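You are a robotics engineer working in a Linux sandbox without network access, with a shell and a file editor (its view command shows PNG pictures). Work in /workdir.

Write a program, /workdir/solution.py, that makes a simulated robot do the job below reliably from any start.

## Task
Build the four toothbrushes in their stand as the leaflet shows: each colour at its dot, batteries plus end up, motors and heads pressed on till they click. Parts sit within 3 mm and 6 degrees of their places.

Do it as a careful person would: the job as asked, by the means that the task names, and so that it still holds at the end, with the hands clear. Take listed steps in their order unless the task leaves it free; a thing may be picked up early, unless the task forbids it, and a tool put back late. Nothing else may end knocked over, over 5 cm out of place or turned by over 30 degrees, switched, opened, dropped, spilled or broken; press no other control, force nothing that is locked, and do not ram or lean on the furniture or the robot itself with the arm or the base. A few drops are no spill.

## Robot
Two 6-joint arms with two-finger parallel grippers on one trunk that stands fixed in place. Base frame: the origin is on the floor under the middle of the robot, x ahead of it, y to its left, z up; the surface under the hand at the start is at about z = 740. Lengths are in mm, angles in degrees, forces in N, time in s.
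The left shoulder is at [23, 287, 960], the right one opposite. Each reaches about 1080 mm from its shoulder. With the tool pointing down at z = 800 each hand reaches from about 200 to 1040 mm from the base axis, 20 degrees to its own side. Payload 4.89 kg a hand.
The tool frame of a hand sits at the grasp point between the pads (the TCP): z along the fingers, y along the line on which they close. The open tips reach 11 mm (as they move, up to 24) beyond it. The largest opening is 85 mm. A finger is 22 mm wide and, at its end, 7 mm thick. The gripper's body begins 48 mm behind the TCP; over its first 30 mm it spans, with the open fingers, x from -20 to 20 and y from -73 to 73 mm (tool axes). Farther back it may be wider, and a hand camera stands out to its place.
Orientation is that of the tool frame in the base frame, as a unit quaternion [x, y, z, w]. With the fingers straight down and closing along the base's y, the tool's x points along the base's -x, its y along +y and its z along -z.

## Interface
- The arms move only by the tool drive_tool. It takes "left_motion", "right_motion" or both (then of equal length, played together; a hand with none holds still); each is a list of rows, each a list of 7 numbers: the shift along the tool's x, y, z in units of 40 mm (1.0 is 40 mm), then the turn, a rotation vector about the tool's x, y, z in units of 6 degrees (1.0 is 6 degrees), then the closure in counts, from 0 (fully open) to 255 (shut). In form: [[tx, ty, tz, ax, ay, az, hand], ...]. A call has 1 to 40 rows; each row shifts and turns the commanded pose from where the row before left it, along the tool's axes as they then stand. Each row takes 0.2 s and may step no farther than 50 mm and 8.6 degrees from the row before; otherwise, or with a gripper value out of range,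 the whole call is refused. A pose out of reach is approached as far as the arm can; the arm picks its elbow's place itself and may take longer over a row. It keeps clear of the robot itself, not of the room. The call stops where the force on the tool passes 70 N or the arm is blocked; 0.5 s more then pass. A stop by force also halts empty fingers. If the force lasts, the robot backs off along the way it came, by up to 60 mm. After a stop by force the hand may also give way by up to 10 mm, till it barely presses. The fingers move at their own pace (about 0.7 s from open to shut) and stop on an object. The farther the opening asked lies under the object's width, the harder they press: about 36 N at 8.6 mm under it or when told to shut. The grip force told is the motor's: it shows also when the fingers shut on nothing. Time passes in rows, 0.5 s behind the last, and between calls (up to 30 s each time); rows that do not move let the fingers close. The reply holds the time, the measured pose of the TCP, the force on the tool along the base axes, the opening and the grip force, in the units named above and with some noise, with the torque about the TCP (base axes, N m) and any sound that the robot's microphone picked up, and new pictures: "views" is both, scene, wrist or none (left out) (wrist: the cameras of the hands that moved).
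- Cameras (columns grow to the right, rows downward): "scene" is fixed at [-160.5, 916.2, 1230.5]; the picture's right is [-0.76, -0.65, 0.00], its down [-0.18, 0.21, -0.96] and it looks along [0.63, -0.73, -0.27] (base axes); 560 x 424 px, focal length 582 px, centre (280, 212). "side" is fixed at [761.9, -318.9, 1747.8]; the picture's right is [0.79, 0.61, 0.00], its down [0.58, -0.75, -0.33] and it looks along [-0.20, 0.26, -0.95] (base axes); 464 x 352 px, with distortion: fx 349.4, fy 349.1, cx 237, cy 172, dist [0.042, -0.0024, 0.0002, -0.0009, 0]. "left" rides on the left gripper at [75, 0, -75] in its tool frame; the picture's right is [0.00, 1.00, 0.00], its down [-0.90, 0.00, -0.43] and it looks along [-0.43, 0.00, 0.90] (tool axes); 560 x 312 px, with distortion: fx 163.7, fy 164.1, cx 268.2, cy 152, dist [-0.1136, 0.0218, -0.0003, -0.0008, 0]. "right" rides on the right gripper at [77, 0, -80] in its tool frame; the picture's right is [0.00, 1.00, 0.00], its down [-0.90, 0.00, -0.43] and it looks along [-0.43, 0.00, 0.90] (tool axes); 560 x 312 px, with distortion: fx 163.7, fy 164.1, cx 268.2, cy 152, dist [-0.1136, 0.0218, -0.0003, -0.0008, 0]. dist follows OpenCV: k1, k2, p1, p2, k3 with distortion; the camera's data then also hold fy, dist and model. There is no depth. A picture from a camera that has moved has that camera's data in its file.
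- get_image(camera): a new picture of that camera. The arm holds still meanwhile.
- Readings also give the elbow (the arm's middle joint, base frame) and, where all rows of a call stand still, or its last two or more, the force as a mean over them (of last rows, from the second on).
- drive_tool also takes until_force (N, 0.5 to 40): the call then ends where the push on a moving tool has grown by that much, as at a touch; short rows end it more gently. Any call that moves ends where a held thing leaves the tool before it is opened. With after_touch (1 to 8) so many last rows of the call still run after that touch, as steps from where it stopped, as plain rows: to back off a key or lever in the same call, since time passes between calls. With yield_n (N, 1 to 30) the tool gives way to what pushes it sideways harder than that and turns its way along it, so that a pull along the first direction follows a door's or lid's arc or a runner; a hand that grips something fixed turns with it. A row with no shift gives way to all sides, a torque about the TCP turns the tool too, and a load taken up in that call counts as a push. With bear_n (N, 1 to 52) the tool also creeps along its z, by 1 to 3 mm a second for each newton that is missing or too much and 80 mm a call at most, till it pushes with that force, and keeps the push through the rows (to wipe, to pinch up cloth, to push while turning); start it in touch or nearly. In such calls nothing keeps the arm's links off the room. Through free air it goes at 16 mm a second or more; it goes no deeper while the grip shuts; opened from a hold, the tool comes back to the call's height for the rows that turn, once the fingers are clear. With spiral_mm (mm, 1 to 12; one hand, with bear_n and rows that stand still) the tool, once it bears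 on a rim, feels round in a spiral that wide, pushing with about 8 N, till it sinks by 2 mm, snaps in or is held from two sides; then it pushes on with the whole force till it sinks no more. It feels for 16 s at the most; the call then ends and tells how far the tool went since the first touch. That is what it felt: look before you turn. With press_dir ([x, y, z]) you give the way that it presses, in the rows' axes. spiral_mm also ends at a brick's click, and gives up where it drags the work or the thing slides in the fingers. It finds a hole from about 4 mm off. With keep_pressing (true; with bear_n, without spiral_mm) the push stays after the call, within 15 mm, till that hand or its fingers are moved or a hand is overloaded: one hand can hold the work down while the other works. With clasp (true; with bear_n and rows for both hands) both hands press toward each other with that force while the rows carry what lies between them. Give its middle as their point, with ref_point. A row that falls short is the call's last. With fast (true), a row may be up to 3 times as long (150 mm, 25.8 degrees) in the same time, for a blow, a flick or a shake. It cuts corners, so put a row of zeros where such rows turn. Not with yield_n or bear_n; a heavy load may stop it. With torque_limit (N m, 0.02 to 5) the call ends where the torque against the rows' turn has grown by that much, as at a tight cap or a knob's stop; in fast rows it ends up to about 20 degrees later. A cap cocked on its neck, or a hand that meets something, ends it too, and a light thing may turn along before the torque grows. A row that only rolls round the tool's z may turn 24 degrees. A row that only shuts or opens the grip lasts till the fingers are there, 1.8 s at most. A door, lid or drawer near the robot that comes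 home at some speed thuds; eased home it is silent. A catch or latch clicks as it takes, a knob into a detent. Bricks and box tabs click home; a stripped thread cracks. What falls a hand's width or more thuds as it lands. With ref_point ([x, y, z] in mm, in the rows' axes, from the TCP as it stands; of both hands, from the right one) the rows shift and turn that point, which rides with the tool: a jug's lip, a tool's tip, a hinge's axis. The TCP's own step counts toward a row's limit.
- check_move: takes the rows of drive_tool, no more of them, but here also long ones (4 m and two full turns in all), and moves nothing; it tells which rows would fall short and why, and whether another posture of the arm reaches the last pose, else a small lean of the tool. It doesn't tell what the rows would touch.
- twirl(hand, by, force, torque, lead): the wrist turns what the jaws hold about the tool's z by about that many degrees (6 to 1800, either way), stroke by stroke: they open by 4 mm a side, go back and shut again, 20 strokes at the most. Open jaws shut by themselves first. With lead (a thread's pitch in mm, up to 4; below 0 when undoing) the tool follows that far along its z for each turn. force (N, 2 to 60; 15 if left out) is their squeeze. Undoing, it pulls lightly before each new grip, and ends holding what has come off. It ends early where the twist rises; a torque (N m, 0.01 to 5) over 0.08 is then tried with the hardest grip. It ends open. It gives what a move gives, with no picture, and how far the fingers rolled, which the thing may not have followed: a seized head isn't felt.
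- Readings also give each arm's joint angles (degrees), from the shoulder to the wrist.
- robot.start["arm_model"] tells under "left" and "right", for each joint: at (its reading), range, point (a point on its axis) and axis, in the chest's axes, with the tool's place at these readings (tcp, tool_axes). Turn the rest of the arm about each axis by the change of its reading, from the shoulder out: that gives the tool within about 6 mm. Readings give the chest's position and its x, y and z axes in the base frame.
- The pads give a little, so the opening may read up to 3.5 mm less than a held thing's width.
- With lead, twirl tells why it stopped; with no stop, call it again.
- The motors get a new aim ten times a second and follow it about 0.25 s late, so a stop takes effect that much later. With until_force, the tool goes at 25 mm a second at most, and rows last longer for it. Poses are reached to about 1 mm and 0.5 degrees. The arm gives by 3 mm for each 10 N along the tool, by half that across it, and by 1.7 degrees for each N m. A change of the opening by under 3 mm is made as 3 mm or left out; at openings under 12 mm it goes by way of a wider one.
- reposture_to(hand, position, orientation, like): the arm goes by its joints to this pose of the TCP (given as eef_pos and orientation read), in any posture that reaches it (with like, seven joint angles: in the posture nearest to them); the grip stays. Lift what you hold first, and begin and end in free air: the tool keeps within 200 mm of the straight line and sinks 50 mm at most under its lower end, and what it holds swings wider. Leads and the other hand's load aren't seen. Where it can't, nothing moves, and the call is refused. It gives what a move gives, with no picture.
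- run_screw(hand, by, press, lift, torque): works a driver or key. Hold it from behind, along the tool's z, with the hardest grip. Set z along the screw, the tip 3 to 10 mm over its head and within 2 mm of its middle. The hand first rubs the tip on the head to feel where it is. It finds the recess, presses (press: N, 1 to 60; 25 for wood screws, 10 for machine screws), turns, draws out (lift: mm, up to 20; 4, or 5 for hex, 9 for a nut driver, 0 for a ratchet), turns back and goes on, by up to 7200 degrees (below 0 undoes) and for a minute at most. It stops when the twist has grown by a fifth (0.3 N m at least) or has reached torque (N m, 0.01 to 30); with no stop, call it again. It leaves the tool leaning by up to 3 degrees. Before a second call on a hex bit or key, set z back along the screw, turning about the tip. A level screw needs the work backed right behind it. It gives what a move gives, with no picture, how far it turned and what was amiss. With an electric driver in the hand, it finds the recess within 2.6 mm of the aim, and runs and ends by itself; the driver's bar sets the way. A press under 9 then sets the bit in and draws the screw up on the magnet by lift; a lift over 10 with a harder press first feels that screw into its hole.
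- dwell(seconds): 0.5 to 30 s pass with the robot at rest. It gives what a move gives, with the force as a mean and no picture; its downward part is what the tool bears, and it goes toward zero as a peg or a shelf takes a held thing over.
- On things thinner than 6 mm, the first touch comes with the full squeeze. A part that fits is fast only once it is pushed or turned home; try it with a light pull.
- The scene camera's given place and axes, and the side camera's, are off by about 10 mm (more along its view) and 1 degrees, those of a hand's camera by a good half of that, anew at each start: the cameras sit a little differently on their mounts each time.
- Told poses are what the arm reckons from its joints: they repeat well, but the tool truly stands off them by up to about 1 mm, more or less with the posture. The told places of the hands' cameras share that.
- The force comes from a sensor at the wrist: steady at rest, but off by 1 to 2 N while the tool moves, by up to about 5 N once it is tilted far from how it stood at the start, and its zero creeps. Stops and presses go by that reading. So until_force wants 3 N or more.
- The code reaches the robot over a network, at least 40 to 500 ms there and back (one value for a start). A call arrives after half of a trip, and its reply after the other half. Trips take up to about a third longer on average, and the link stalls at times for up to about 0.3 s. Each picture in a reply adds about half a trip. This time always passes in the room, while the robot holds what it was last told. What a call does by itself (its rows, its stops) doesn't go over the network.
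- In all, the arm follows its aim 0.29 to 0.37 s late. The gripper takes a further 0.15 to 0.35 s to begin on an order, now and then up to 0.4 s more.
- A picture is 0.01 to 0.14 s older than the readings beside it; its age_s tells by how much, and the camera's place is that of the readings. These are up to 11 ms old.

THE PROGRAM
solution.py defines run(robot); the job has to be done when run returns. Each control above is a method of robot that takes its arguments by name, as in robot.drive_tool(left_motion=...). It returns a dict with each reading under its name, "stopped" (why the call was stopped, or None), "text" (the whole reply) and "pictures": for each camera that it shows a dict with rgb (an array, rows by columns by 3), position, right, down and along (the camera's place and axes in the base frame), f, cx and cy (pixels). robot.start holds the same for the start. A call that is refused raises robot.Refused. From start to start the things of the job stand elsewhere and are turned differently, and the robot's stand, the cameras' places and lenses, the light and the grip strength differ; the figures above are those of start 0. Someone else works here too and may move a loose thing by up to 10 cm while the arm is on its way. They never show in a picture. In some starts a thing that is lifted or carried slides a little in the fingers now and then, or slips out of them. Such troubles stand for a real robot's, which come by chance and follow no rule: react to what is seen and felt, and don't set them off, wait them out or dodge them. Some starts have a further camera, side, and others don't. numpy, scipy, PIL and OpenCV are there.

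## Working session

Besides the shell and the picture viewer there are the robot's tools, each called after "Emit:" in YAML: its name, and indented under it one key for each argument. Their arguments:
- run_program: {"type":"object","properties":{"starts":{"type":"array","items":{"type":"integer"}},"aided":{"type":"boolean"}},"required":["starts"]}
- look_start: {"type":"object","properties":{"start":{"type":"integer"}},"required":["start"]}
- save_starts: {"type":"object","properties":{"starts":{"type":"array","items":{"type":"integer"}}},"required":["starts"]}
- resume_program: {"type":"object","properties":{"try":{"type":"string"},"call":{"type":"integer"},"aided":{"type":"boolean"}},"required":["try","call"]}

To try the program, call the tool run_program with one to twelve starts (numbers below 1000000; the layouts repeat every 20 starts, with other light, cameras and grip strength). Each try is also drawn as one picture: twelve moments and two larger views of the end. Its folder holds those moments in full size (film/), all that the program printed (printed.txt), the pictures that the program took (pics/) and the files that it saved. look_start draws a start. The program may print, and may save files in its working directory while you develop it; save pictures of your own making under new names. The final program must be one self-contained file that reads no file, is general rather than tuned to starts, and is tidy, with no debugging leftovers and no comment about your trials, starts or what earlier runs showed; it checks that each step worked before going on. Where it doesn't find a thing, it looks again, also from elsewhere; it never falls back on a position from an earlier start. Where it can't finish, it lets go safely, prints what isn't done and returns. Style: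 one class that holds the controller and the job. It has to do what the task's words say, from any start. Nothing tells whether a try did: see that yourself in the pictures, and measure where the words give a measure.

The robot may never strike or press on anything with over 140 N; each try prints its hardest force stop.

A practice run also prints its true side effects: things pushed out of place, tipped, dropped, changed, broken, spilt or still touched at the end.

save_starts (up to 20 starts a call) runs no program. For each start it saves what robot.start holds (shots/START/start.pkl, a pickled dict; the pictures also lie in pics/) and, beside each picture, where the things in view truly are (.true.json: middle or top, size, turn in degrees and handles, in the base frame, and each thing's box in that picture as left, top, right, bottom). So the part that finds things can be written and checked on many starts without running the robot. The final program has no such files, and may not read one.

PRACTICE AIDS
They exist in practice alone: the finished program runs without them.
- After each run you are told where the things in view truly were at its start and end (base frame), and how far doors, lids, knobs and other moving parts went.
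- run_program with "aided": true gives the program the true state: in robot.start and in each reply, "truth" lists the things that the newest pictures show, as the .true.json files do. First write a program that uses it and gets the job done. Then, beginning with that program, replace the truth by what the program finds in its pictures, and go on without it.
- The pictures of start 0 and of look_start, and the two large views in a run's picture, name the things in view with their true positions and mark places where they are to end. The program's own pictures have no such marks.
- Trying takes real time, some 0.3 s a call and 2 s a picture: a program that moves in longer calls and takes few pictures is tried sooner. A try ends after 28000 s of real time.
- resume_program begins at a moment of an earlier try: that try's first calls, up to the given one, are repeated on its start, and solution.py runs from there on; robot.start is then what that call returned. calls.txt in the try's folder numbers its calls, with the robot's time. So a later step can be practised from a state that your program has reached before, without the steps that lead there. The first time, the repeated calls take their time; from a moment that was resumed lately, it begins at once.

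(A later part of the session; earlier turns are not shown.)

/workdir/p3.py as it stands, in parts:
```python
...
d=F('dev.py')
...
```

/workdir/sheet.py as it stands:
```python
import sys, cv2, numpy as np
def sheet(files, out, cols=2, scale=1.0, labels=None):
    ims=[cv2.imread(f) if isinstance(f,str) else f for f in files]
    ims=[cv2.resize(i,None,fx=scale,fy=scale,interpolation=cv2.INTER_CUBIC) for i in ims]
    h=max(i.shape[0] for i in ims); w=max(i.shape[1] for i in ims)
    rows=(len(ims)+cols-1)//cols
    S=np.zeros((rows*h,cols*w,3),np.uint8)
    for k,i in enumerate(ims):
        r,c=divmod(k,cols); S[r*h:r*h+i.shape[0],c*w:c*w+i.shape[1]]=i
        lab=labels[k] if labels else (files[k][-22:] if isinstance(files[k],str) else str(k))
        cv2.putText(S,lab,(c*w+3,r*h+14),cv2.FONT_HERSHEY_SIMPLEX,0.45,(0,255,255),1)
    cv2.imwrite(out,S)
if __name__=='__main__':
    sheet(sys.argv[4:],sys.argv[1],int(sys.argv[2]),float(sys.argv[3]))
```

```bash
cd /workdir && cat src/e_job.py
```

```text
# ---------------------------------------------------------------- the controller and the job

class Assembler:
    """Drives the two arms, one at a time, and builds the toothbrushes.

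    A part is known by a key: its kind and the colour of its brush. A setback raises RuntimeError;
    the part is then looked at anew and taken on from there.
    """

    def __init__(self, robot):
        self.robot, self.readings = robot, dict(robot.start)
        self.rng = np.random.default_rng(0)
        self.hands = [Record(name=name, side=side, opening=85.3, load=None, parked=False, rays=None, masks={})
                      for name, side in zip(HANDS, (1, -1))]
        for hand in self.hands:
            hand.aim = self.told(hand)
            hand.model = make_arm(robot.start['arm_model'][hand.name], np.array(robot.start['chest position']))
            self.set_calibration(hand, np.r_[np.zeros(6), 660, 0, TABLE_IN_BASE - TABLE[4], 0])
        self.leaflet, self.holes = None, {}
        self.parts, self.last_seen, self.done, self.effort = {}, {}, set(), Counter()
        self.phantoms, self.taken_spots, self.failed_grasps = [], [], []
        self.fitting, self.whim = None, 0.0

    # ------------------------------------------------------------ moving

    def set_calibration(self, hand, calibration):
        hand.calibration = calibration
        hand.arm = Record(**{**vars(hand.model), 'base': to_bench(calibration, hand.model.base, np.eye(3))[0]})

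    def told(self, hand):
        return (np.array(self.readings[f'{hand.name}_eef_pos'], float),
                Rotation.from_quat(self.readings[f'{hand.name}_orientation']).as_matrix())

    def pose(self, hand):
        return to_bench(hand.calibration, *self.told(hand))

    def aim(self, hand):
        return to_bench(hand.calibration, *hand.aim)

    def held(self, hand):
        return moved(hand.load, *self.pose(hand))

    def width(self, hand):
        return self.readings[f'{hand.name}_grip_width']

    def send(self, hand, steps, **options):
        """One call of rows, given without the closure. Returns why it was stopped."""
        closure = round(np.interp(hand.opening, *OPENINGS))
        rows = [[float(value) for value in step] + [closure] for step in steps]
        try:
            reply = self.robot.drive_tool(**{f'{hand.name}_motion': rows}, **options)
        except self.robot.Refused as refusal:
            raise RuntimeError(f'a move was refused: {refusal}')
        self.readings.update(reply)
        if self.fitting and any(sound in str(reply.get('heard')) for sound in ('snap', 'click')):
            self.done.add(self.fitting)
        if hand.load and abs(self.width(hand) - hand.width) > 2:
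            hand.aim, hand.width = self.told(hand), self.width(hand)
            raise RuntimeError(f'the {hand.load.kind} has slipped')
        return reply['stopped']

    def drive(self, hand, poses, **options):
        """Pass through poses that lie a row apart. Returns whether the move ended at a touch."""
        for first in range(0, len(poses), 40):
            start, steps = hand.aim, []
            for pose in poses[first:first + 40]:
                place, axes = to_base(hand.calibration, *pose)
                steps.append(np.r_[(place - hand.aim[0]) @ hand.aim[1] / 40, turn_between(hand.aim[1], axes) / 6])
                hand.aim = place, axes
            stopped = self.send(hand, steps, **options)
            if stopped and 'as much as was asked' in stopped:
                way = unit(hand.aim[0] - start[0])
                hand.aim = start[0] + (self.told(hand)[0] - start[0]) @ way * way, hand.aim[1]
                return True
            if stopped:
                hand.aim = self.told(hand)
                raise RuntimeError(f'the {hand.name} arm was {stopped}')
        return False

    def slide(self, hand, place, axes=None, step=40.0, **options):
        start = self.aim(hand)
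        return self.drive(hand, rows_between(start, (place, start[1] if axes is None else axes), step), **options)

    def on_aim(self, hand):
        """Whether a free hand stands where it was sent; if not, the aim is taken from where it stands."""
        place, axes = self.told(hand)
        if np.linalg.norm(place - hand.aim[0]) < 2 and np.linalg.norm(turn_between(axes, hand.aim[1])) < 1.2:
            return True
        hand.aim = place, axes
        return False

    def grip(self, hand, opening):
        hand.opening = opening
        self.send(hand, np.zeros((1, 6)))

    def bear(self, hand, force, rows=5, **options):
        self.send(hand, np.zeros((rows, 6)), bear_n=force, **options)
        hand.aim = self.told(hand)

    def rise(self, hand, height):
        """Draw the hand upwards, in the plane of its fingers."""
        place, axes = self.aim(hand)
        self.slide(hand, place + height * way_out(axes), step=15)
        self.on_aim(hand)

    def skyline(self, points, margin):
        """The heights that a travelling hand keeps above, with this margin over the parts."""
        heights = np.full(len(points), float(FLOOR))
        for part in self.parts.values():
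            top = along(part, np.array([0, SHAPES[part.kind].length]))[:, 2].max() + margin
            if top > FLOOR:
                near = np.linalg.norm(points[:, :2] - middle(part)[:2], axis=1) < 32
                heights[near] = np.maximum(heights[near], top)
        if self.leaflet is not None:
            foot, axes = leaflet_frame(self.leaflet)
            depth, across = (points - foot) @ heading(self.leaflet[2]) + 25, (points - foot) @ axes[:, 1]
            sheet = foot[2] + np.minimum(depth / np.tan(np.radians(LEAFLET_LEAN)), LEAFLET_HEIGHT * axes[2, 2] + 20)
            heights = np.where(np.abs(across) < LEAFLET_WIDTH / 2 + 25, np.maximum(heights, sheet), heights)
        return heights

    def hover(self, hand, place, axes, load=None):
        """The lowest place at or over this one at which the hand may travel; None out of reach."""
        points = np.vstack([gripper_points(24, 14), gripper_points(85, 14)] + ([skin(load)] if load else []))
        points = place + points @ axes.T
        for _ in range(2):
            place = place + max((self.skyline(points, 25 if load else 10) - points[:, 2]).max(), 0) * UP
            stance = posture(hand.arm, place, axes[:, 2])
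            if stance is None or abs(spin_of(stance, axes)) > hand.arm.spin:
                return None
            points = (stance.balls[:, None] + stance.radius * np.vstack([np.eye(3), -np.eye(3)])).reshape(-1, 3)
        return place

    def route(self, hand, stations):
        """Poses that lead through stations over everything in the way, or None. The wrist never wraps round."""
        stances = [posture(hand.arm, place, axes[:, 2]) for place, axes in stations]
        if not all(stances):
            return None
        spins = [np.clip(spin_of(stance, axes), 1 - hand.arm.spin, hand.arm.spin - 1)
                 for stance, (_, axes) in zip(stances, stations)]
        poses = []
        for (start, first), (end, last), spin, to_spin in zip(stations, stations[1:], spins, spins[1:]):
            degrees = np.hypot(angle_between(first[:, 2], last[:, 2]), to_spin - spin)
            for t in np.linspace(0, 1, int(np.linalg.norm(end - start) / 80 + degrees / 7.5) + 3):
                place, fingers = start + t * (end - start), swing(first[:, 2], last[:, 2], t) @ first[:, 2]
                stance = posture(hand.arm, place, fingers)
                axes = stance and tool_axes(fingers, turn(fingers, spin + t * (to_spin - spin)) @ stance.across)
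                place = stance and self.hover(hand, place, axes, hand.load)
                if place is None:
                    return None
                poses.append((place, axes))
        heights = ndimage.maximum_filter1d([place[2] for place, _ in poses], 3)
        heights = np.minimum(np.maximum.accumulate(heights), np.maximum.accumulate(heights[::-1])[::-1])
        return [(np.r_[place[:2], height], axes) for (place, axes), height in zip(poses, heights)]

    def travel(self, hand, place, axes, opening=None):
        """Go up, across and down to the lowest safe place over a pose, once the other hand is out of the way."""
        for other in self.hands:
            if other is not hand and not other.parked:
                self.park(other)
        hand.parked = False
        self.cruise(hand, place, axes, opening)

    def cruise(self, hand, place, axes, opening):
        for _ in range(3):
            start, end = self.aim(hand), (self.hover(hand, place, axes, hand.load), axes)
            if end[0] is None:
                break
            front = [(np.array([-130, np.clip(p[1], -250, 250), 150]), attitude()) for p, _ in (start, end)]
            routes = (self.route(hand, [start, *via, end]) for via in ([], front[1:], front[:1], front))
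            poses = next(filter(None, routes), None)
            if poses is None:
                break
            if poses[0][0][2] > start[0][2] + 5:
                self.slide(hand, poses[0][0])
            hand.opening = hand.opening if opening is None else opening
            poses = [self.aim(hand), *poses[1:], end, end]
            self.drive(hand, [row for a, b in zip(poses, poses[1:]) for row in rows_between(a, b, 48)])
            if self.on_aim(hand):
                return
        raise RuntimeError(f'the {hand.name} arm finds no way there')

    def park(self, hand):
        self.cruise(hand, *to_bench(hand.calibration, np.multiply(PARKING, (1, hand.side, 1)), attitude()), None)
        hand.parked = True

    # ------------------------------------------------------------ looking

    def shoot(self, hand):
        view = make_view(self.robot.get_image(camera=hand.name)['pictures'][hand.name])
        view.hand, view.tool, view.opening = hand, self.told(hand), round(self.width(hand))
        return view

    def read(self, view):
        hand = view.hand
        place_view(view, hand.calibration)
        if hand.rays is None:
            hand.rays = pixel_rays(view)
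        if view.opening not in hand.masks:
            hand.masks[view.opening] = gripper_mask(view, *to_bench(hand.calibration, *view.tool), view.opening)
        read_view(view, hand.rays, hand.masks[view.opening], hand.grey, self.leaflet)
        return view

    def calibrate(self, hand):
        """Find the stand, and work out from its dots how the hand's camera sits on its mount."""
        for place in LOOKOUTS:
            self.travel(hand, *to_bench(hand.calibration, np.multiply(place, (1, hand.side, 1)), attitude()), 85.3)
            dots = find_dots(self.shoot(hand))
            if dots is None:
                continue
            self.set_calibration(hand, np.r_[np.zeros(6), dots.mean(0) - DOTS.mean(0), 0])
            views, sightings = [], []
            for yaw, pitch, roll, distance in DOT_LOOKS:
                axes = attitude(hand.side * yaw, pitch, hand.side * roll)
                place = DOTS.mean(0) - axes @ (CAMERA + distance * np.array([-0.26, 0, 0.97]))
                place[2] = max(place[2], 125)
                if self.hover(hand, place, axes) is not None:
                    self.travel(hand, place, axes)
                    views.append(self.shoot(hand))
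                    dots = find_dots(views[-1])
                    pixels = [] if dots is None else [dot_centre(views[-1], dot) for dot in dots]
                    sightings += [(views[-1], k, pixel) for k, pixel in enumerate(pixels) if pixel is not None]
            if len(sightings) >= 12:
                calibration, miss = adjust(sightings, hand.calibration)
                if miss < 0.5:
                    self.set_calibration(hand, calibration)
                    return views
        raise RuntimeError('the stand is not to be seen')

    def sweep(self, hand, scatter):
        """Pictures of a hand's half of the table."""
        views = []
        for x, y, yaw in SURVEY + scatter * self.rng.uniform(-1, 1, (len(SURVEY), 3)):
            axes = attitude(hand.side * yaw)
            place = np.array([x, hand.side * y, 225]) - axes @ CAMERA
            if self.hover(hand, place, axes) is not None:
                self.travel(hand, place, axes, 85.3)
                views.append(self.shoot(hand))
        return views

    def get_bearings(self):
        """Calibrate both hands, and find the leaflet, the colours of the dots and the parts."""
        close, wide = [], []
        for hand in self.hands:
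            near, far = self.calibrate(hand), self.sweep(hand, 0)
            for view in near + far:
                place_view(view, hand.calibration)
            self.set_calibration(hand, adjust(dot_sightings(near + far), hand.calibration)[0])
            hand.grey = board_colour(near)
            close, wide = close + near, wide + far
        self.leaflet = find_leaflet([self.read(view) for view in wide if view.p[0] > 40 and abs(view.p[1]) < 300],
                                    self.rng)[0]
        self.holes = dict(zip(dot_colours([self.read(view) for view in close]), HOLES))
        self.pick_out(list(product(SEARCH_ORDER, COLOURS)), [self.read(view) for view in wide], AREA)

    def around(self, key):
        return [part for other, part in self.parts.items() if other != key]

    def loose(self):
        return [key for key, part in self.parts.items() if key not in self.done and not mounted(part)]

    def pick_out(self, keys, views, area):
        """Look for these parts in an area of the views."""
        views = behind(views, self.around(None))
        for key in sorted(keys, key=lambda key: SEARCH_ORDER.index(key[0])):
            colour = 'black' if key[0] == 'battery' else key[1]
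            part = find_part(key[0], colour, views, area, self.leaflet, self.rng)
            if not part and key[0] in MARKS and self.ready(key):
                part = find_mounted(*key, self.seat(key), views)
            if part:
                self.parts[key], views = part, behind(views, [part])
                self.last_seen.pop(key, None)

    def lose(self, key, place):
        self.parts.pop(key, None)
        self.last_seen[key] = place

    def review(self, views, centre, skip=None):
        """Check the loose parts round a place against new views, and find those again that have gone."""
        gone = []
        for key in self.loose():
            part = self.parts[key]
            if key != skip and np.linalg.norm(middle(part) - centre) < 180:
                masked = behind(views, self.around(key))
                if likeness(part, masked, 0.45) is not None:
                    fitted = refine(part, masked)
                    if is_there(fitted, masked):
                        self.parts[key] = fitted
                    else:
                        self.lose(key, middle(part))
                        gone.append(key)
        self.pick_out(gone, views, square(centre, 200))

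    def look(self, hand, points, earlier, key=None, wanted=None, height=0):
< truncated lines 296-462 >
... or (place + gripper_points(round(opening), 8) @ axes.T)[:, 2].min() < 1:
            return None
        for (rank, spot), yaw in product(enumerate(spots[:30]), (0, -30, 30, -60, 60, -90, 90, -120, 120, -150, 150, 180)):
            pose = rest(load, spot, yaw)
            gap = self.clearance(hand, *pose, [opening], obstacles, load)
            if gap > 2.4 and cdist(skin(moved(load, *pose))[::3], obstacles[::3]).min() > 15:
                if upright or self.can_erect(moved(load, *pose), obstacles):
                    return Record(upright=upright, spot=spot, yaw=yaw, cost=rank / 30)
        return None

    def can_erect(self, part, obstacles):
        """Whether a lying part can be taken in the way that suits standing it up best."""
        grasps = [grasp for grasp in side_grasps(part, ERECTING[:1]) if grasp[0] == 0]
        return any(self.clearance(hand, place, axes, [KINDS[part.kind].width + 16], obstacles) > 2.4
                   for _, place, axes in grasps for hand in self.hands)

    def plan_fitting(self, key):
        """How to take a standing part from the top and bring it into its place."""
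        others = np.vstack([skin(part) for (_, colour), part in self.parts.items() if colour != key[1]] + [FAR])
        return self.choose(key, top_grasps(self.parts[key]), lambda hand, load: self.seating(key, hand, load, others),
                           NO_PLAN)

    def plan(self, key, fit):
        """The next move of a part: into its place if it is to be fitted, else stood up, else laid elsewhere."""
        part, obstacles, plan = self.parts[key], self.obstacles(key), NO_PLAN
        if fit and tilt(part) < 1 and (part.facing is not None or part.kind not in MARKS):
            plan = self.plan_fitting(key)
            if plan.goal:
                return plan
        spots = self.landings(key, middle(part))
        erecting = [*(top_grasps(part) if tilt(part) < 50 else []), *side_grasps(part, ERECTING)]
        laying = [(merit - 2.5, place, axes) for merit, place, axes in side_grasps(part, LAYING)]
        for grasps, upright in ((erecting, True), (laying, False)):
            plan = self.choose(key, grasps, lambda hand, load: self.setting_down(hand, load, upright, spots, obstacles),
                               plan)
        return plan

    # ------------------------------------------------------------ handling

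    def take(self, key, plan):
        """Close the fingers on a part, after a last look from just over it."""
        hand, part, out = plan.hand, self.parts[key], way_out(plan.axes)
        self.failed_grasps.append(plan)
        self.travel(hand, plan.place + APPROACH * out, plan.axes, plan.opening)
        if self.slide(hand, plan.place + APPROACH * out, step=5, until_force=5):
            raise RuntimeError('something is in the way of the fingers')
        if not mounted(part) and has_moved(part, behind([self.read(self.shoot(hand))], self.around(key))):
            raise RuntimeError(f'the {key[1]} {key[0]} has moved')
        bias = self.aim(hand)[0] - self.pose(hand)[0]
        if self.slide(hand, plan.place + 0.7 * bias, step=4, until_force=4):
            if (self.pose(hand)[0] - plan.place) @ out > 2:
                raise RuntimeError('something is in the way of the fingers')
        self.grip(hand, 0)
        if abs(self.width(hand) - KINDS[key[0]].width) > 2.6:
            self.grip(hand, plan.opening)
            raise RuntimeError(f'the fingers missed the {key[1]} {key[0]}')
        self.failed_grasps.pop()
        hand.key, hand.width, hand.load = key, self.width(hand), in_grip(self.parts.pop(key), *self.pose(hand))
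        hand.docked = mounted(part)

    def let_go(self, hand, margin):
        """Open the fingers by a margin and draw them clear of the part."""
        part, hand.load = self.held(hand), None
        self.parts[hand.key] = part
        self.grip(hand, KINDS[part.kind].width + margin)
        self.rise(hand, APPROACH)

    def put_down(self, hand, goal):
        """Set the load down on the board, by touch. One that has slid in the fingers touches early."""
        place, axes = (upright_pose if goal.upright else lying_pose)(hand.load, goal.spot, goal.yaw)
        self.travel(hand, place, axes)
        if not self.slide(hand, place + 8 * UP, step=5, until_force=4):
            self.slide(hand, place - 8 * UP, step=1.6, until_force=3)
        if self.pose(hand)[0][2] > place[2] + 38:
            self.taken_spots.append(goal.spot)
            raise RuntimeError('the spot is not free')
        self.let_go(hand, 12)

    def steer(self, hand, foot, yaw):
        """Bring the load's foot to a point, making up for how the arm has stood off its aim. Tells of a touch."""
        bias = moved(hand.load, *self.aim(hand)).base - self.held(hand).base
        return self.slide(hand, *upright_pose(hand.load, foot + bias * [0.85, 0.85, 0], yaw), step=5, until_force=6)

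    def enter_hole(self, hand, mouth, yaw):
        """Lower the load into its hole, feeling for that in a spiral where it meets the rim."""
        if any(self.steer(hand, mouth + height * UP, yaw) for height in (22, 15, 9, 4)):
            raise RuntimeError(f'the {hand.load.kind} touches too early')
        self.slide(hand, self.aim(hand)[0] - 10 * UP, step=1.4, until_force=4)
        if self.held(hand).base[2] > mouth[2] - 3:
            self.bear(hand, 7, 3, spiral_mm=4)
            self.bear(hand, 3)
            self.slide(hand, *upright_pose(hand.load, self.held(hand).base, yaw))
        if self.held(hand).base[2] > mouth[2] - 3 and hand.key not in self.done:
            raise RuntimeError(f'the {hand.load.kind} does not go in')

    def enter_shaft(self, hand, mouth, yaw):
        """Lower a head over its shaft, trying round about where it meets the tip.

        A head that has slid in the fingers rubs on the shaft early, which feels the same: a look tells them apart.
        """
        heights = (22, 15, 9, 4)
        for offset in [*np.zeros((2, 3)), *2 * heading(yaw + np.array([0, 180, 60, 240, 120, 300]))]:
            if not any(self.steer(hand, mouth + offset + height * UP, yaw) for height in heights):
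                self.slide(hand, self.aim(hand)[0] - 11 * UP, step=1.4, until_force=4)
            if self.held(hand).base[2] > mouth[2] - 4:
                slid = slide_of(self.held(hand), self.read(self.shoot(hand)))
                hand.load.base = along(hand.load, -slid * (slid > 4))
            if self.held(hand).base[2] <= mouth[2] - 4:
                return
            self.rise(hand, 9)
            heights = (6, 4)
        raise RuntimeError('the head does not go on')

    def press(self, hand, key, lowest):
        """Press harder and harder till a part clicks home, or till the hand sinks under a height."""
        for force in (10, 17, 24, 31, 38, 45, 52, 52):
            if key in self.done or self.pose(hand)[0][2] < lowest:
                break
            self.bear(hand, force)
        self.bear(hand, 3)

    def insert(self, hand, goal):
        """Put the load into its place: a barrel down to the floor, a battery to where it drops, the others pressed."""
        key, seat = hand.key, self.seat(hand.key)
        self.fitting = key if key[0] in MARKS else None
        mouth = np.r_[seat[:2], KINDS[key[0]].mouth]
        self.travel(hand, *upright_pose(hand.load, mouth + 30 * UP, goal.yaw))
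        (self.enter_shaft if key[0] == 'head' else self.enter_hole)(hand, mouth, goal.yaw)
        depth = self.held(hand).base[2] - seat[2]
        if key[0] in MARKS:
            hand.docked = True
            self.press(hand, key, self.pose(hand)[0][2] - depth - 3.5)
        else:
            self.slide(hand, self.aim(hand)[0] - (depth + 4 * (key[0] == 'barrel')) * UP, step=2.5, until_force=6)
            if self.held(hand).base[2] > seat[2] + 2:
                self.bear(hand, 15, 10)
                self.bear(hand, 3)
            if self.held(hand).base[2] > seat[2] + 6:
                raise RuntimeError(f'the {key[0]} does not go home')
            self.done.add(key)
        self.let_go(hand, 8)
        if key[0] == 'battery':
            del self.parts[key]
        else:
            self.parts[key].base[2] = seat[2]

    def turn_to_front(self, key):
        """Turn a motor where it sits, till its button faces the front."""
        plan = self.plan_fitting(key)
        if plan.goal is None:
            raise RuntimeError(f'the {key[1]} motor cannot be turned')
        hand = plan.hand
        self.take(key, plan)
        self.slide(hand, *upright_pose(hand.load, self.held(hand).base, plan.goal.yaw))
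        self.let_go(hand, 8)

    def press_from_top(self, key, hand):
        """Press a part that sits in its place home with the tips of the shut fingers."""
        reach = SHAPES[key[0]].length + finger_reach(0)
        place, home = along(self.parts[key], reach) + [0, 3 * (key[0] == 'motor'), 0], KINDS[key[0]].seat + reach
        self.travel(hand, place + 15 * UP, attitude(), 0)
        self.grip(hand, 0)
        self.fitting = key
        if self.slide(hand, np.r_[place[:2], home - 7], step=2.5, until_force=4):
            self.press(hand, key, home - 6)
            if home - 5 < self.pose(hand)[0][2] < home:
                self.done.add(key)
        self.rise(hand, 25)
        if key not in self.done:
            raise RuntimeError(f'the {key[1]} {key[0]} does not click')

    def unload(self, hand, anywhere):
        """Set down what a hand still holds after a setback: on a free spot, or else right under the hand."""
        self.grip(hand, 0)
        if self.width(hand) < 2.5:
            self.lose(hand.key, middle(self.held(hand)))
            hand.load = None
        elif hand.docked or hand.key in self.done:
            self.let_go(hand, 8)
        elif anywhere:
            self.slide(hand, self.aim(hand)[0] - (self.held(hand).base[2] + 40) * UP, step=4, until_force=4)
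            self.let_go(hand, 12)
        else:
            self.rise(hand, 40)
            spots, obstacles = self.landings(None, self.pose(hand)[0]), self.obstacles(None)
            goals = (self.setting_down(hand, hand.load, upright, spots, obstacles) for upright in (True, False))
            goal = next(filter(None, goals), None)
            if goal:
                self.put_down(hand, goal)

    def recover(self):
        """After a setback: leave both hands empty and clear of the work."""
        for hand, attempt in product(self.hands, range(6)):
            try:
                if hand.load:
                    self.unload(hand, attempt > 3)
                elif self.pose(hand)[0][2] < FLOOR:
                    self.rise(hand, 40)
            except RuntimeError as setback:
                print(f'Setback: {setback}.')
        if any(hand.load for hand in self.hands):
            raise RuntimeError('a part cannot be set down')

    # ------------------------------------------------------------ the job

    def settle(self, key, hand):
        """Check a part that sits in its place; turn a motor to the front, and press home what has not clicked."""
        for turns_left in (2, 1, 0):
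            self.examine(key, hand)
            facing = self.parts[key].facing
            if not turns_left or facing is None or angle_between(facing, FRONT) < 3.5:
                break
            self.turn_to_front(key)
        if key not in self.done:
            self.press_from_top(key, hand)
            self.examine(key, hand)

    def move(self, key, fit):
        """Examine a part and make its next move. Returns whether there was one."""
        part = self.parts[key]
        hand = self.nearest_hand(middle(part), *([self.seat(key)] if fit and tilt(part) < 10 else []))
        if mounted(part):
            self.settle(key, hand)
            return True
        self.examine(key, hand)
        plan = self.plan(key, fit)
        if plan.goal and plan.hand is not hand:
            self.examine(key, plan.hand)
            plan = self.plan(key, fit)
        if plan.goal is None:
            return False
        self.take(key, plan)
        self.rise(plan.hand, 25)
        if plan.goal.spot is None:
            self.insert(plan.hand, plan.goal)
            self.settle(('barrel', key[1]) if key[0] == 'battery' else key, plan.hand)
        else:
            self.put_down(plan.hand, plan.goal)
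        return True

    def advance(self, key, crowded):
        """Bring a part one move nearer to its place; where it is crowded in, move a neighbour aside."""
        for lost in list(self.last_seen):
            if lost in self.last_seen:
                self.search_near(lost)
        if key in self.done:
            return
        if key not in self.parts:
            self.search_all(key)
        if key not in self.parts:
            raise RuntimeError(f'the {key[1]} {key[0]} is not to be found')
        if self.move(key, True):
            return
        gaps = {other: cdist(skin(self.parts[other]), skin(self.parts[key])).min()
                for other in self.loose() if other != key}
        neighbours = [other for other in sorted(gaps, key=gaps.get) if gaps[other] < 70]
        if not (crowded and any(self.move(other, False) for other in neighbours if other in self.parts)):
            raise RuntimeError(f'the {key[1]} {key[0]} cannot be taken as it lies')

    def ease(self, key):
        if key not in self.parts:
            return -13
        return 0 if tilt(self.parts[key]) < 1 else self.plan(key, True).merit

    def do_step(self, kind):
        """Fit the parts of one kind. A part that meets a setback waits for the others."""
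        setbacks, key, failed = Counter(), None, False
        while True:
            left = [key for key in product([kind], COLOURS)
                    if key not in self.done and self.ready(key) and self.effort[key] < PATIENCE]
            if not left:
                return
            if failed or key not in left or key not in self.parts or tilt(self.parts[key]) > 1:
                key = max(left, key=lambda key: self.ease(key) - 2 * setbacks[key])
            self.effort[key] += 1
            self.whim = 0.15 * min(max(setbacks[key] - 1, 0), 3)
            try:
                self.advance(key, setbacks[key] > 1)
                failed = False
            except RuntimeError as setback:
                print(f'Setback: {setback}.')
                setbacks[key], failed = setbacks[key] + 1, True
                self.recover()

    def run(self):
        try:
            self.get_bearings()
            for kind in 2 * list(KINDS):
                self.do_step(kind)
            for hand in self.hands:
                self.park(hand)
        except RuntimeError as setback:
            print(f'Stopped: {setback}.')
        missing = [f'{colour} {kind}' for kind, colour in product(KINDS, COLOURS) if (kind, colour) not in self.done]
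        print(f'Not fitted: {", ".join(missing)}.' if missing else 'All four toothbrushes are built.')


def run(robot):
    Assembler(robot).run()
```

```bash
cd /workdir && cat rv.py && cat t15.py && cat dev.py | head -150
```

```text
# views of a dev run
import time,glob,sys,pickle
exec(''.join(open(f).read() for f in sorted(glob.glob('/workdir/src/[a-e]_*.py'))))
from sheet import sheet
_cache={}
def index(run):
    run=glob.glob(f'/workdir/runs/*{run}')[-1] if not run.startswith('/') else run
    if run not in _cache:
        f=open(run+'/views.pkl','rb'); D={}
        while True:
            try: d=pickle.load(f)
            except EOFError: break
            d['run']=run; D[d['n']]=d
            for p in [*d['parts'].values(),d['load']]:
                if p is not None and not hasattr(p,'sure'): p.sure=False
        fs=sorted((f for f in glob.glob(run+'/pics/*.png') if not f.split('/')[-1].startswith('000_')),key=lambda f:int(f.split('/')[-1].split('_')[0]))[-len(D):]
        for d,f in zip(D.values(),fs): d['file']=f; assert d['hand'] in f
        _cache[run]=D
    return _cache[run]
_m={}
def view(run,n):
    D=index(run); d=D[n]
    bgr=cv2.imdecode(np.frombuffer(d['png'],np.uint8),1)[...,::-1] if d['png'] else cv2.imread(d['file'])
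    last=[x for x in D.values() if x['hand']==d['hand']][-1]
    v=Record(rgb=np.ascontiguousarray(bgr[...,::-1]),told=d['told'],focal=d['focal'],centre=d['centre'],dist=d['dist'],d=d,n=n,opening=d['opening'])
    place_view(v,last['cal']); v.tool=to_bench(last['cal'],*d['tool']); k=(d['run'],d['hand'])
    if k not in _m: _m[k]=pixel_rays(v)
    if k+(d['opening'],) not in _m: _m[k+(d['opening'],)]=gripper_mask(v,*v.tool,d['opening'])
    read_view(v,_m[k],_m[k+(d['opening'],)],last['grey'],list(D.values())[-1]['leaflet']); v.cal=last['cal']
    return v
def truth_of(v,part):
    T=[t for t in v.d['truth'] or [] if part.kind in t['name']]
    if not T: return None
    c=[to_bench(v.cal,np.array(t['centre'],float),np.eye(3))[0] for t in T]; k=int(np.argmin([np.linalg.norm(x-middle(part)) for x in c]))
    return dict(T[k],at=c[k]) if np.linalg.norm(c[k]-middle(part))<25 else None
def crop(v,centre=None,size=90,scale=2,parts=()):
    im=cv2.resize(v.rgb[...,::-1],None,fx=scale,fy=scale,interpolation=cv2.INTER_CUBIC)
    for p in parts:
        for u in project(v,outline(p,v)[0]): cv2.circle(im,tuple(np.round((u+.5)*scale-.5).astype(int).tolist()),0,(255,0,255),-1)
    if centre is None: return im
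    u=(project(v,np.array(centre,float))+.5)*scale
    return cv2.getRectSubPix(im,(size*scale,size*scale),(float(round(u[0]))-.5,float(round(u[1]))-.5))
def exams(run):
    import re
    D=index(run); out=[]
    for l in open(list(D.values())[0]['run']+'/log.txt'):
        m=re.search(r'examined (\w+)/(\w+) (\w+) \[([\d, ]+)\] \S+ m\(([-\d.,]+)\) t([\d.]+)(?: a(-?\d+))?',l)
        if m:
            t=np.radians(float(m[6])); ax=np.sin(t)*heading(float(m[7] or 0))+np.cos(t)*UP; mid=np.array(eval(m[5]))
            out.append(Record(key=(m[1],m[2]),ns=eval('['+m[4]+']'),part=make_part(m[1],'black' if m[1]=='battery' else m[2],mid-ax*SHAPES[m[1]].length/2,ax),line=l))
    return out
from rv import *
run=sys.argv[1]; s=float(sys.argv[2]); n0=[int(x) for x in sys.argv[3:]]
ims=[];tags=[]
for e in exams(run):
    if e.ns[-1] in n0:
        for n in e.ns[:5]:
            v=view(run,n); ims.append(crop(v,along(e.part,s),73,3,[])); tags.append(f'{n} az{azimuth(v.p-e.part.base):.0f}')
sheet(ims,'tmp.png',5,1.0,tags)


# ================================================================ dev only
import time as _time, pickle as _pickle, traceback as _tb, base64 as _b64, zlib as _zlib, resource as _res
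_T0 = _time.time()
_S = Record(calls=0, pics=0, truth=None, log=None, A=None, depth=0)
def _log(*a):
    if _S.log is None: _S.log = open('log.txt', 'w')
    print(f'[{_S.calls} t{_S.A.readings.get("clock", 0):.0f} r{_time.time() - _T0:.0f}]', *a, file=_S.log, flush=True)
def _v(v, d=1): return '(' + ','.join(f'{x:.{d}f}' for x in np.ravel(v)) + ')'
def _k(key): return f'{key[0]}/{key[1]}' if key else '-'
def _p(p):
    if p is None: return 'None'
    return f'{p.kind[:3]}:{p.colour[:1]} m{_v(middle(p))} t{tilt(p):.1f}' + (f' a{azimuth(p.axis):.0f}' if tilt(p) > 1 else '') + (f' f{azimuth(p.facing):.1f}' if p.facing is not None else '')
def _true(p, hand):
    if not _S.truth or p is None: return ''
    T = [t for t in _S.truth if p.kind in t['name']]
    if not T: return ' T-'
    c = [to_bench(hand.calibration, np.array(t['centre'], float), np.eye(3))[0] for t in T]
    k = int(np.argmin([np.linalg.norm(x - middle(p)) for x in c]))
    return f' | true d{_v(c[k] - middle(p))} t{T[k].get("tilt")} yaw{T[k].get("yaw", T[k].get("turn"))}'
class _Robot:
    def __init__(s, r): s.r = r; s.start = r.start; s.Refused = r.Refused
    def __getattr__(s, n):
        def call(**k):
            rep = getattr(s.r, n)(**k); _S.calls += 1
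            if n == 'get_image': _S.pics += 1; _S.truth = rep.get('truth')
            if rep.get('heard') or (rep.get('stopped') and 'as was asked' not in rep['stopped']): _log('  !!', rep.get('heard'), rep.get('stopped'))
            return rep
        return call
def _wrap(name, before=None, after=None):
    f = getattr(Assembler, name)
    def g(self, *a, **k):
        if before: before(self, *a, **k)
        r = f(self, *a, **k)
        if after: after(self, r, *a, **k)
        return r
    setattr(Assembler, name, g)
def _state(A, key, crowded):
    d = {k: v for k, v in vars(A).items() if k != 'robot'}
    d['readings'] = {k: v for k, v in A.readings.items() if k not in ('pictures', 'truth', 'text')}
    d['hands'] = [{k: v for k, v in vars(h).items() if k not in ('rays', 'masks')} for h in A.hands]
    d['failed_grasps'] = []
    _pickle.dump(d, open(f'state_{_S.calls}.pkl', 'wb'))
    _log('== advance', _k(key))
def _keep(A, view, *a, **k):
    h = view.hand
    view.n = _S.calls
    if KEEP:
        d = dict(n=_S.calls, hand=h.name, told=view.told, focal=view.focal, centre=view.centre, dist=view.dist, tool=view.tool, opening=view.opening, cal=h.calibration, grey=getattr(h, 'grey', None),
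                 leaflet=A.leaflet, parts=dict(A.parts), load=h.load, truth=_S.truth, why=_tb.extract_stack()[-3].name, png=cv2.imencode('.png', view.rgb)[1].tobytes() if KEEP > 1 else None)
        _pickle.dump(d, open('views.pkl', 'ab'))
def _hs(A, h):
    R = A.readings
    return f'F{_v(R[h.name + "_wrist_force"])} w{R[h.name + "_grip_width"]}' + (f' foot{_v(A.held(h).base, 2)} t{tilt(A.held(h)):.1f}' if h.load else f' tcp{_v(A.pose(h)[0])}')
def _plan(A, P, key, fit):
    if _tb.extract_stack()[-3].name == 'ease': return
    if P.goal is None: return _log(' plan none')
    p = A.parts[key]
    _log(f' plan {P.hand.name} m{P.merit:.1f} slant{angle_between(P.axes[:, 2], -p.axis):.0f} roll{np.degrees(np.arcsin(P.axes[2, 1])):.0f} down{angle_between(P.axes[:, 2], -UP):.0f} open{P.opening:.0f} gap{A.clearance(P.hand, P.place, P.axes, (P.opening, KINDS[p.kind].width), A.obstacles(key)):.1f}',
         {k: (_v(v, 0) if isinstance(v, np.ndarray) else v if isinstance(v, bool) else round(float(v), 1)) for k, v in vars(P.goal).items() if v is not None})
_wrap('advance', _state)
_wrap('shoot', None, _keep)
_wrap('get_bearings', None, lambda A, r: (_log('cal', [_v(h.calibration) for h in A.hands], 'leaflet', _v(A.leaflet), list(A.holes)), [_log('  ', _k(k), _p(p)) for k, p in A.parts.items()]))
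_wrap('look', None, lambda A, r, h, pts, earlier, *a, **k: setattr(_S, 'ns', [v.n for v in earlier] + [r.n]))
_wrap('examine', None, lambda A, r, key, h: _log(' examined', _k(key), h.name, list(_S.ns), _p(A.parts.get(key)), _true(A.parts.get(key), h)))
_wrap('plan', None, _plan)
_wrap('lose', lambda A, key, place: _log(' LOSE', _k(key), _v(place), _tb.extract_stack()[-3].name))
_wrap('pick_out', None, lambda A, r, keys, *a: 0 < len(keys) < 16 and _log(' pick_out', [(_k(k), _p(A.parts.get(k))) for k in keys]))
_wrap('search_all', lambda A, key: _log(' search_all', _k(key)))
_wrap('grip', None, lambda A, r, h, o: _log('  grip', round(o), _hs(A, h)))
_wrap('bear', None, lambda A, r, h, n, *a, **k: _log('  bear', n, k or '', _hs(A, h)))
_wrap('steer', None, lambda A, r, h, foot, yaw: _log('  steer', _v(A.held(h).base - foot, 2)))
_wrap('slide', None, lambda A, r, h, *a, **k: 'until_force' in k and _tb.extract_stack()[-3].name != 'steer' and _log('  guarded', r, _hs(A, h)))
for _n in ('turn_to_front', 'press_from_top'): _wrap(_n, lambda A, key, *a, _n=_n: _log(' ', _n, _k(key)))
_wrap('unload', lambda A, h, anywhere: _log('  unload', anywhere, _hs(A, h)))
for _n in ('enter_hole', 'enter_shaft'): _wrap(_n, None, lambda A, r, h, *a: _log('  entered', _hs(A, h)))
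_slide_of = slide_of
def slide_of(p, v):
    d = _slide_of(p, v); _log('  slide_of', d, _true(p, v.hand)); return d
_wrap('recover', lambda A: _log(' SETBACK', __import__('sys').exc_info()[1]))
_wrap('on_aim', None, lambda A, r, h: r or _log('  off aim', _hs(A, h)))
_wrap('battery_inside', None, lambda A, r, key: _log('  inside', _k(key), r))
if FAULTS:
    def _drop(A, h, why):
        _log(' FAULT', why, _k(h.key), _v(A.held(h).base)); _S.faults[h.key] += 1
        A.robot.drive_tool(**{h.name + '_motion': [[0] * 6 + [round(np.interp(h.width + 14, *OPENINGS))]]})
        A.grip(h, 0)
    _drive, _steer, _press, _seating, _take = Assembler.drive, Assembler.steer, Assembler.press, Assembler.seating, Assembler.take
    def _chance(h, p, head): return not _S.faults[h.key] and _S.rng.random() < (head if h.key[0] == 'head' else p * FAULTS)
    def drive(A, h, poses, **k):
        if h.load and len(poses) > 6 and not k and _chance(h, 1, 0.5):
            _drive(A, h, poses[:_S.rng.integers(2, max(len(poses) - 3, 3))]); _drop(A, h, 'travel')
        return _drive(A, h, poses, **k)
    def take(A, key, plan):
        _take(A, key, plan); h = plan.hand
        if h.docked: return
        if _chance(h, 2, 0.55):
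            A.rise(h, _S.rng.uniform(5, 26)); _drop(A, h, 'lift')
    steer = _steer; Assembler.take = take
    def press(A, h, key, lowest):
        if h.load and _S.rng.random() < FAULTS * 1.5:
            _log(' FAULT weak', _k(key)); A.bear(h, 8); A.bear(h, 3); return
        _press(A, h, key, lowest)
    def seating(A, key, h, load, obstacles):
        g = _seating(A, key, h, load, obstacles)
        if g and key == ('motor', _S.askew) and not mounted(A.parts[key]): g.yaw += 9
        return g
    Assembler.drive, Assembler.steer, Assembler.press, Assembler.seating = drive, steer, press, seating
_has_moved, _locate = has_moved, locate
def has_moved(part, views):
    f, met = fit_edges(part, views, (2, 2, 0.5), (1, 1, 1)); l = likeness(part, views)
    _log(f'  last look d{_v(middle(f) - middle(part))} met{met:.2f} like{-9 if l is None else l:.2f}', _true(part, views[0].hand))
    return _has_moved(part, views)
def locate(guess, views, rng, fitted):
    p = _locate(guess, views, rng, fitted)
    q = p or refine(guess, views); l = likeness(q, views)
    _log(f'  locate {p is not None} d{_v(middle(q) - middle(guess))} met{fit_edges(q, views, spans=(1.5,))[1]:.2f} like{-9 if l is None else l:.2f}', (bore_contrast(q, views), bore_contrast(turned_over(q), views)) if q.kind == 'barrel' else '')
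    return p
def run(robot):
    _S.rng = np.random.default_rng(int(abs(sum(robot.start['left_eef_pos']) + sum(robot.start['right_eef_pos'])) * 10) + int(robot.start['pictures']['scene']['rgb'].sum()) if 'scene' in robot.start['pictures'] else 0); _S.faults = Counter(); _S.askew = COLOURS[_S.rng.integers(4)]
    try:
        if STATE:
            A = _S.A = Assembler.__new__(Assembler); vars(A).update(_pickle.loads(_zlib.decompress(_b64.b64decode(STATE))))
            A.hands = [Record(**h, rays=None, masks={}) for h in A.hands]; A.robot = _Robot(robot); A.get_bearings = lambda: None; _S.calls = CALLS
        else:
            A = _S.A = Assembler(_Robot(robot))
        A.run()
    except Exception:
        print(_tb.format_exc()[-900:]); _log(_tb.format_exc())
    for k, p in A.parts.items(): _log('end', _k(k), _p(p))
    print(f'calls {_S.calls} pics {_S.pics} sim {A.readings["clock"]:.0f} real {_time.time() - _T0:.0f} cpu {_time.process_time():.0f} mem {_res.getrusage(0).ru_maxrss // 1024}')
```

```bash
cd /workdir && sed -n 293,466p src/e_job.py
```

```text
        self.pick_out(gone, views, square(centre, 200))

    def look(self, hand, points, earlier, key=None, wanted=None, height=0):
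        """A slanting picture of points, from a side that earlier views lack, or from the side that is wanted."""
        centre, now = points.mean(0), self.aim(hand)
        near = [part for part in self.around(key) if np.linalg.norm(middle(part) - centre) < 170]
        options = []
        for yaw, back in product(range(0, 360, 15), (0, 45, 100)):
            axes = attitude(yaw, -30 + height / 4)
            place = self.hover(hand, np.r_[centre[:2], FLOOR + height] - back * heading(yaw), axes)
            if place is not None:
                eye = place + axes @ CAMERA
                apart = min([abs(wrap(azimuth(view.p - centre) - yaw - 180)) for view in earlier], default=180)
                merit = 7 * unit(eye - centre) @ wanted if np.any(wanted) else min(apart / 75, len(earlier))
                merit += 2 * in_sight(eye, points, near) + self.whim * self.rng.normal()
                merit -= np.linalg.norm(eye - centre) / 150 + np.linalg.norm(turn_between(now[1], axes)) / 500
                options.append((merit, place, axes))
        if not options:
            raise RuntimeError(f'the {hand.name} arm cannot look there')
        self.travel(hand, *max(options, key=lambda option: option[0])[1:], 85.3)
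        return self.read(self.shoot(hand))

    def nearest_hand(self, *places):
        """The hand that has to stretch least for all of these places."""
        return min(self.hands, key=lambda hand: max(np.linalg.norm(place - hand.arm.base) for place in places)
                   + 100 * self.whim * self.rng.normal() + 40 * hand.parked)

    def search_near(self, key):
        """Look round the place where a part was last."""
        centre = np.r_[self.last_seen.pop(key)[:2], 15]
        hand, views = self.nearest_hand(centre), []
        for _ in range(3):
            views.append(self.look(hand, centre[None], views, height=50))
        self.review(views, centre)
        self.pick_out([key], views, square(centre, 200))
        if key[0] == 'battery' and key not in self.parts and self.ready(key) and self.battery_inside(key):
            self.done.add(key)

    def battery_inside(self, key):
        """Whether a look down its barrel shows the bright end of a battery."""
        end = np.r_[self.seat(key)[:2], BATTERY_END]
        hand = self.nearest_hand(end)
        self.travel(hand, end + 130 * UP - attitude() @ CAMERA, attitude(), 85.3)
        return brightness(self.read(self.shoot(hand)), end + 3 * heading(np.arange(0, 360, 45))) > -1.3

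    def search_all(self, key):
        """Look over the whole table for all loose parts, passing over what has only looked like one before."""
        self.effort[key] += 4
        hands = sorted(self.hands, key=lambda hand: hand.parked)
        views = [self.read(view) for hand in hands for view in self.sweep(hand, 25)]
        for other in self.loose():
            del self.parts[other]
        missing = [other for other in product(KINDS, COLOURS) if other not in self.done and other not in self.parts]
        self.pick_out(sorted(missing, key=lambda other: other != key), behind(views, self.phantoms), AREA)
        self.last_seen, self.phantoms = {}, self.phantoms if key in self.parts else []

    def examine(self, key, hand):
        """Look closely at a part, till its pose, a barrel's open end, a motor's button or the bristles are known."""
        part, views, found = self.parts[key], [], None
        most = 3 if key[0] == 'barrel' else 6
        wanted = side_to_see(part, views)
        while len(views) < (most if found else 3) and (not found or wanted is not None):
            height = 40 if part.base[2] > 110 else 0
            views.append(self.look(hand, along(part, np.linspace(5, 60, 5)), views, key, wanted, height))
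            found = len(views) > 1 and locate(part, behind(views, self.around(key)), self.rng, key not in self.loose())
            part = self.parts[key] = found or part
            wanted = side_to_see(part, views) if found else None
        if not found:
            self.lose(key, middle(part))
            self.done.discard(key)
            self.phantoms.append(part)
            raise RuntimeError(f'the {key[1]} {key[0]} is not where it was')
        self.review(views, middle(part), key)

    # ------------------------------------------------------------ planning

    def obstacles(self, key):
        return np.vstack([skin(part) for part in self.around(key)] + [FAR])

    def clearance(self, hand, place, axes, openings, obstacles, load=None):
        """The least gap between the hand or its arm and anything else; -inf out of reach."""
        stance = posture(hand.arm, place, axes[:, 2])
        if stance is None or abs(spin_of(stance, axes)) > hand.arm.spin:
            return -np.inf
        near = (obstacles[np.linalg.norm(obstacles - place, axis=1) < 230] - place) @ axes
        gaps = [(stance.balls[:, 2] - ground(stance.balls, 'wide')).min() - stance.radius - 25,
                leaflet_gap(self.leaflet, stance.balls).min() - stance.radius - 15,
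                cdist(stance.balls, obstacles[::5]).min() - stance.radius - 15]
        for opening in openings:
            shell = gripper_points(round(opening), 8)
            points = place + shell @ axes.T
            room = np.minimum(points[:, 2] - ground(points, 'close') + 1.5, leaflet_gap(self.leaflet, points) - 2)
            gaps.append((room + 0.05 * np.minimum(shell[:, 2], 0)).min())
            if min(gaps) < -2:
                return min(gaps)
            gaps.append((gripper_gap(near, opening) + 0.03 * np.minimum(near[:, 2], 0)).min(initial=99))
        over = place + APPROACH * way_out(axes)
        reached = posture(hand.arm, over, axes[:, 2]) and all(self.hover(hand, start, axes, load) is not None
                                                              for start in (place, over))
        return min(gaps) if reached else -np.inf

    def choose(self, key, grasps, onward, best):
        """A better plan than the best so far, among grasps that onward(hand, load) has a goal for."""
        part, obstacles, width = self.parts[key], self.obstacles(key), KINDS[key[0]].width
        options = [(merit - 0.6 * hand.parked - cost + self.whim * self.rng.normal(), hand, place, axes, opening)
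                   for merit, place, axes in grasps for hand in self.hands
                   for opening, cost in ((width + 16, 0), (width + 7, 0.5))]
        for merit, hand, place, axes, opening in sorted(options, key=lambda option: -option[0]):
            if merit <= best.merit:
                break
            gap = self.clearance(hand, place, axes, (opening, width), obstacles)
            if gap > -1.5:
                merit -= self.strain(hand, place, axes, gap) + 1.5 * self.failures(hand, place, axes)
                goal = merit > best.merit and onward(hand, in_grip(part, place, axes))
                if goal and merit - goal.cost > best.merit:
                    best = Record(merit=merit - goal.cost, hand=hand, place=place, axes=axes, opening=opening, goal=goal)
        return best

    def strain(self, hand, place, axes, gap):
        """What speaks against a pose: a narrow gap, a stretched arm, a twisted wrist."""
        stance = posture(hand.arm, place, axes[:, 2])
        narrow = 0.12 * max(7 - gap, 0) + 0.8 * max(2.5 - gap, 0)
        return narrow + 8 * max(stance.stretch - 0.9, 0) + (spin_of(stance, axes) / 200) ** 2

    def failures(self, hand, place, axes):
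        """How often a grasp like this one has failed."""
        return sum(plan.hand is hand and np.linalg.norm(plan.place - place) < 15
                   and np.linalg.norm(turn_between(plan.axes, axes)) < 9 for plan in self.failed_grasps)

    def ready(self, key):
        """Whether the earlier steps of a part's brush are done."""
        return all((kind, key[1]) in self.done for kind in list(KINDS)[:list(KINDS).index(key[0])])

    def seat(self, key):
        """Where a part's foot is to end: in its hole, or in line with the part under it."""
        kind, colour = key
        under = self.parts.get(('motor' if kind == 'head' else 'barrel', colour))
        spot = self.holes[colour] if kind == 'barrel' else along(under, SHAPES[under.kind].length)
        return np.r_[spot[:2], KINDS[kind].seat]

    def seating(self, key, hand, load, obstacles):
        """How a hand can put its load into its place, with the button or the bristles to the front."""
        yaws, seat = (0, -30, 30, -60, 60, -90, 90), self.seat(key)
        if load.facing is not None:
            yaws = [azimuth(FRONT) - azimuth(upright_pose(load, seat, 0)[1] @ load.facing)]
        goals = []
        for yaw in yaws:
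            pose = upright_pose(load, seat, yaw)
            gap = self.clearance(hand, *pose, [KINDS[load.kind].width + 8], obstacles, load)
            if gap > 1:
                goals.append(Record(spot=None, yaw=yaw, cost=self.strain(hand, *pose, gap)))
                if gap > 7:
                    break
        return min(goals, key=lambda goal: goal.cost, default=None)

    def landings(self, key, near):
        """Flat spots that both arms reach, the roomy and near ones first."""
        grid = plane_grid(np.arange(-160, 90, 20), np.arange(-300, 301, 20), 0).reshape(-1, 3).astype(float)
        grid = grid[ground(grid[:, None] + 25 * heading(np.arange(0, 360, 45)), 'close').any(1) == 0]
        things = np.vstack([self.obstacles(key)[::7], *self.last_seen.values(), *self.taken_spots])
        room = cdist(grid[:, :2], things[:, :2]).min(1)
        cost = np.linalg.norm(grid - [-130, 0, 0], axis=1) / 100 + np.linalg.norm(grid - near, axis=1) / 200
        cost += np.maximum(90 - room, 0) / 20 + self.whim * self.rng.normal(size=len(grid))
        return [spot for spot, space in zip(grid[np.argsort(cost)], room[np.argsort(cost)]) if space > 35]

    def setting_down(self, hand, load, upright, spots, obstacles):
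        """How a hand can stand its load on one of the spots, or lay it there so that it can be stood up next."""
        rest, opening = upright_pose if upright else lying_pose, KINDS[load.kind].width + 12
        place, axes = rest(load, np.zeros(3), 0)
        if axes[2, 2] > -0.35 or (place + gripper_points(round(opening), 8) @ axes.T)[:, 2].min() < 1:
            return None
        for (rank, spot), yaw in product(enumerate(spots[:30]), (0, -30, 30, -60, 60, -90, 90, -120, 120, -150, 150, 180)):
            pose = rest(load, spot, yaw)
            gap = self.clearance(hand, *pose, [opening], obstacles, load)
```

```bash
cd /workdir && cat > t19.py <<'EOF'
import re,glob,numpy as np
rows=[]
for f in sorted(glob.glob('runs/01[4-7]*/log.txt')):
    last=None
    for l in open(f):
        m=re.search(r'locate True .*like\S+ \((.*)\)\s*$',l)
        if m:
            t=m[1].replace('np.float64','').replace('np.float32','')
            last=eval('('+t+')')
        m=re.search(r'examined barrel/(\w+) \w+ (\[.*?\]) \S+ m\(([-\d.,]+)\) t([\d.]+).*true d\S+ t(\S+)',l)
        if m and last:
            rows.append((f.split('/')[1],m[1],m[2],float(m[4]),m[5],last,eval(m[3])))
            last=None
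print(len(rows))
import collections
st=[r for r in rows if r[3]<1 or r[3]>179]
print('standing',len(st), collections.Counter(r[4] for r in st).most_common(8))
for c in ('red','yellow','green','blue'):
    v=sorted(round(float(r[5][0] if r[5][0] is not None else r[5][1]),2) for r in st if r[1]==c and r[5]!=(None,None))
    print(c,len(v),v[:8],np.median(v))
ly=[r for r in rows if 80<r[3]<100]
for c in ('red','yellow','green','blue'):
    print(c,'lying top',sorted(round(float(r[5][0]),2) for r in ly if r[1]==c and r[5][0] is not None))
    print(c,'lying foot',sorted(round(float(r[5][1]),2) for r in ly if r[1]==c and r[5][1] is not None))
EOF
python3 t19.py
```

```text
359
standing 310 [('0', 304), ('180', 6)]
red 77 [-0.22, -0.04, 0.88, 0.93, 1.0, 1.2, 1.23, 1.23] 1.88
yellow 73 [0.75, 0.96, 0.97, 1.08, 1.09, 1.14, 1.15, 1.17] 1.73
green 78 [0.8, 0.88, 0.98, 1.06, 1.17, 1.19, 1.21, 1.22] 1.755
blue 82 [-0.08, -0.08, -0.06, -0.04, 0.61, 0.77, 0.83, 1.17] 1.665
red lying top [0.54, 0.79, 0.81, 1.25, 1.36]
red lying foot [-0.34, -0.11, 0.09, 0.11, 0.15, 0.33]
yellow lying top [0.87]
yellow lying foot [-0.01, 0.05, 0.11, 0.13, 0.36, 0.6, 0.69]
green lying top [1.03, 1.18]
green lying foot [-0.0, 0.02, 0.02, 0.18, 0.22, 0.31, 0.39, 0.57]
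blue lying top [0.61, 0.64, 0.65, 0.86, 0.88, 1.17, 1.36, 1.62]
blue lying foot [0.02, 0.06, 0.15, 0.38, 0.38, 0.51]
```

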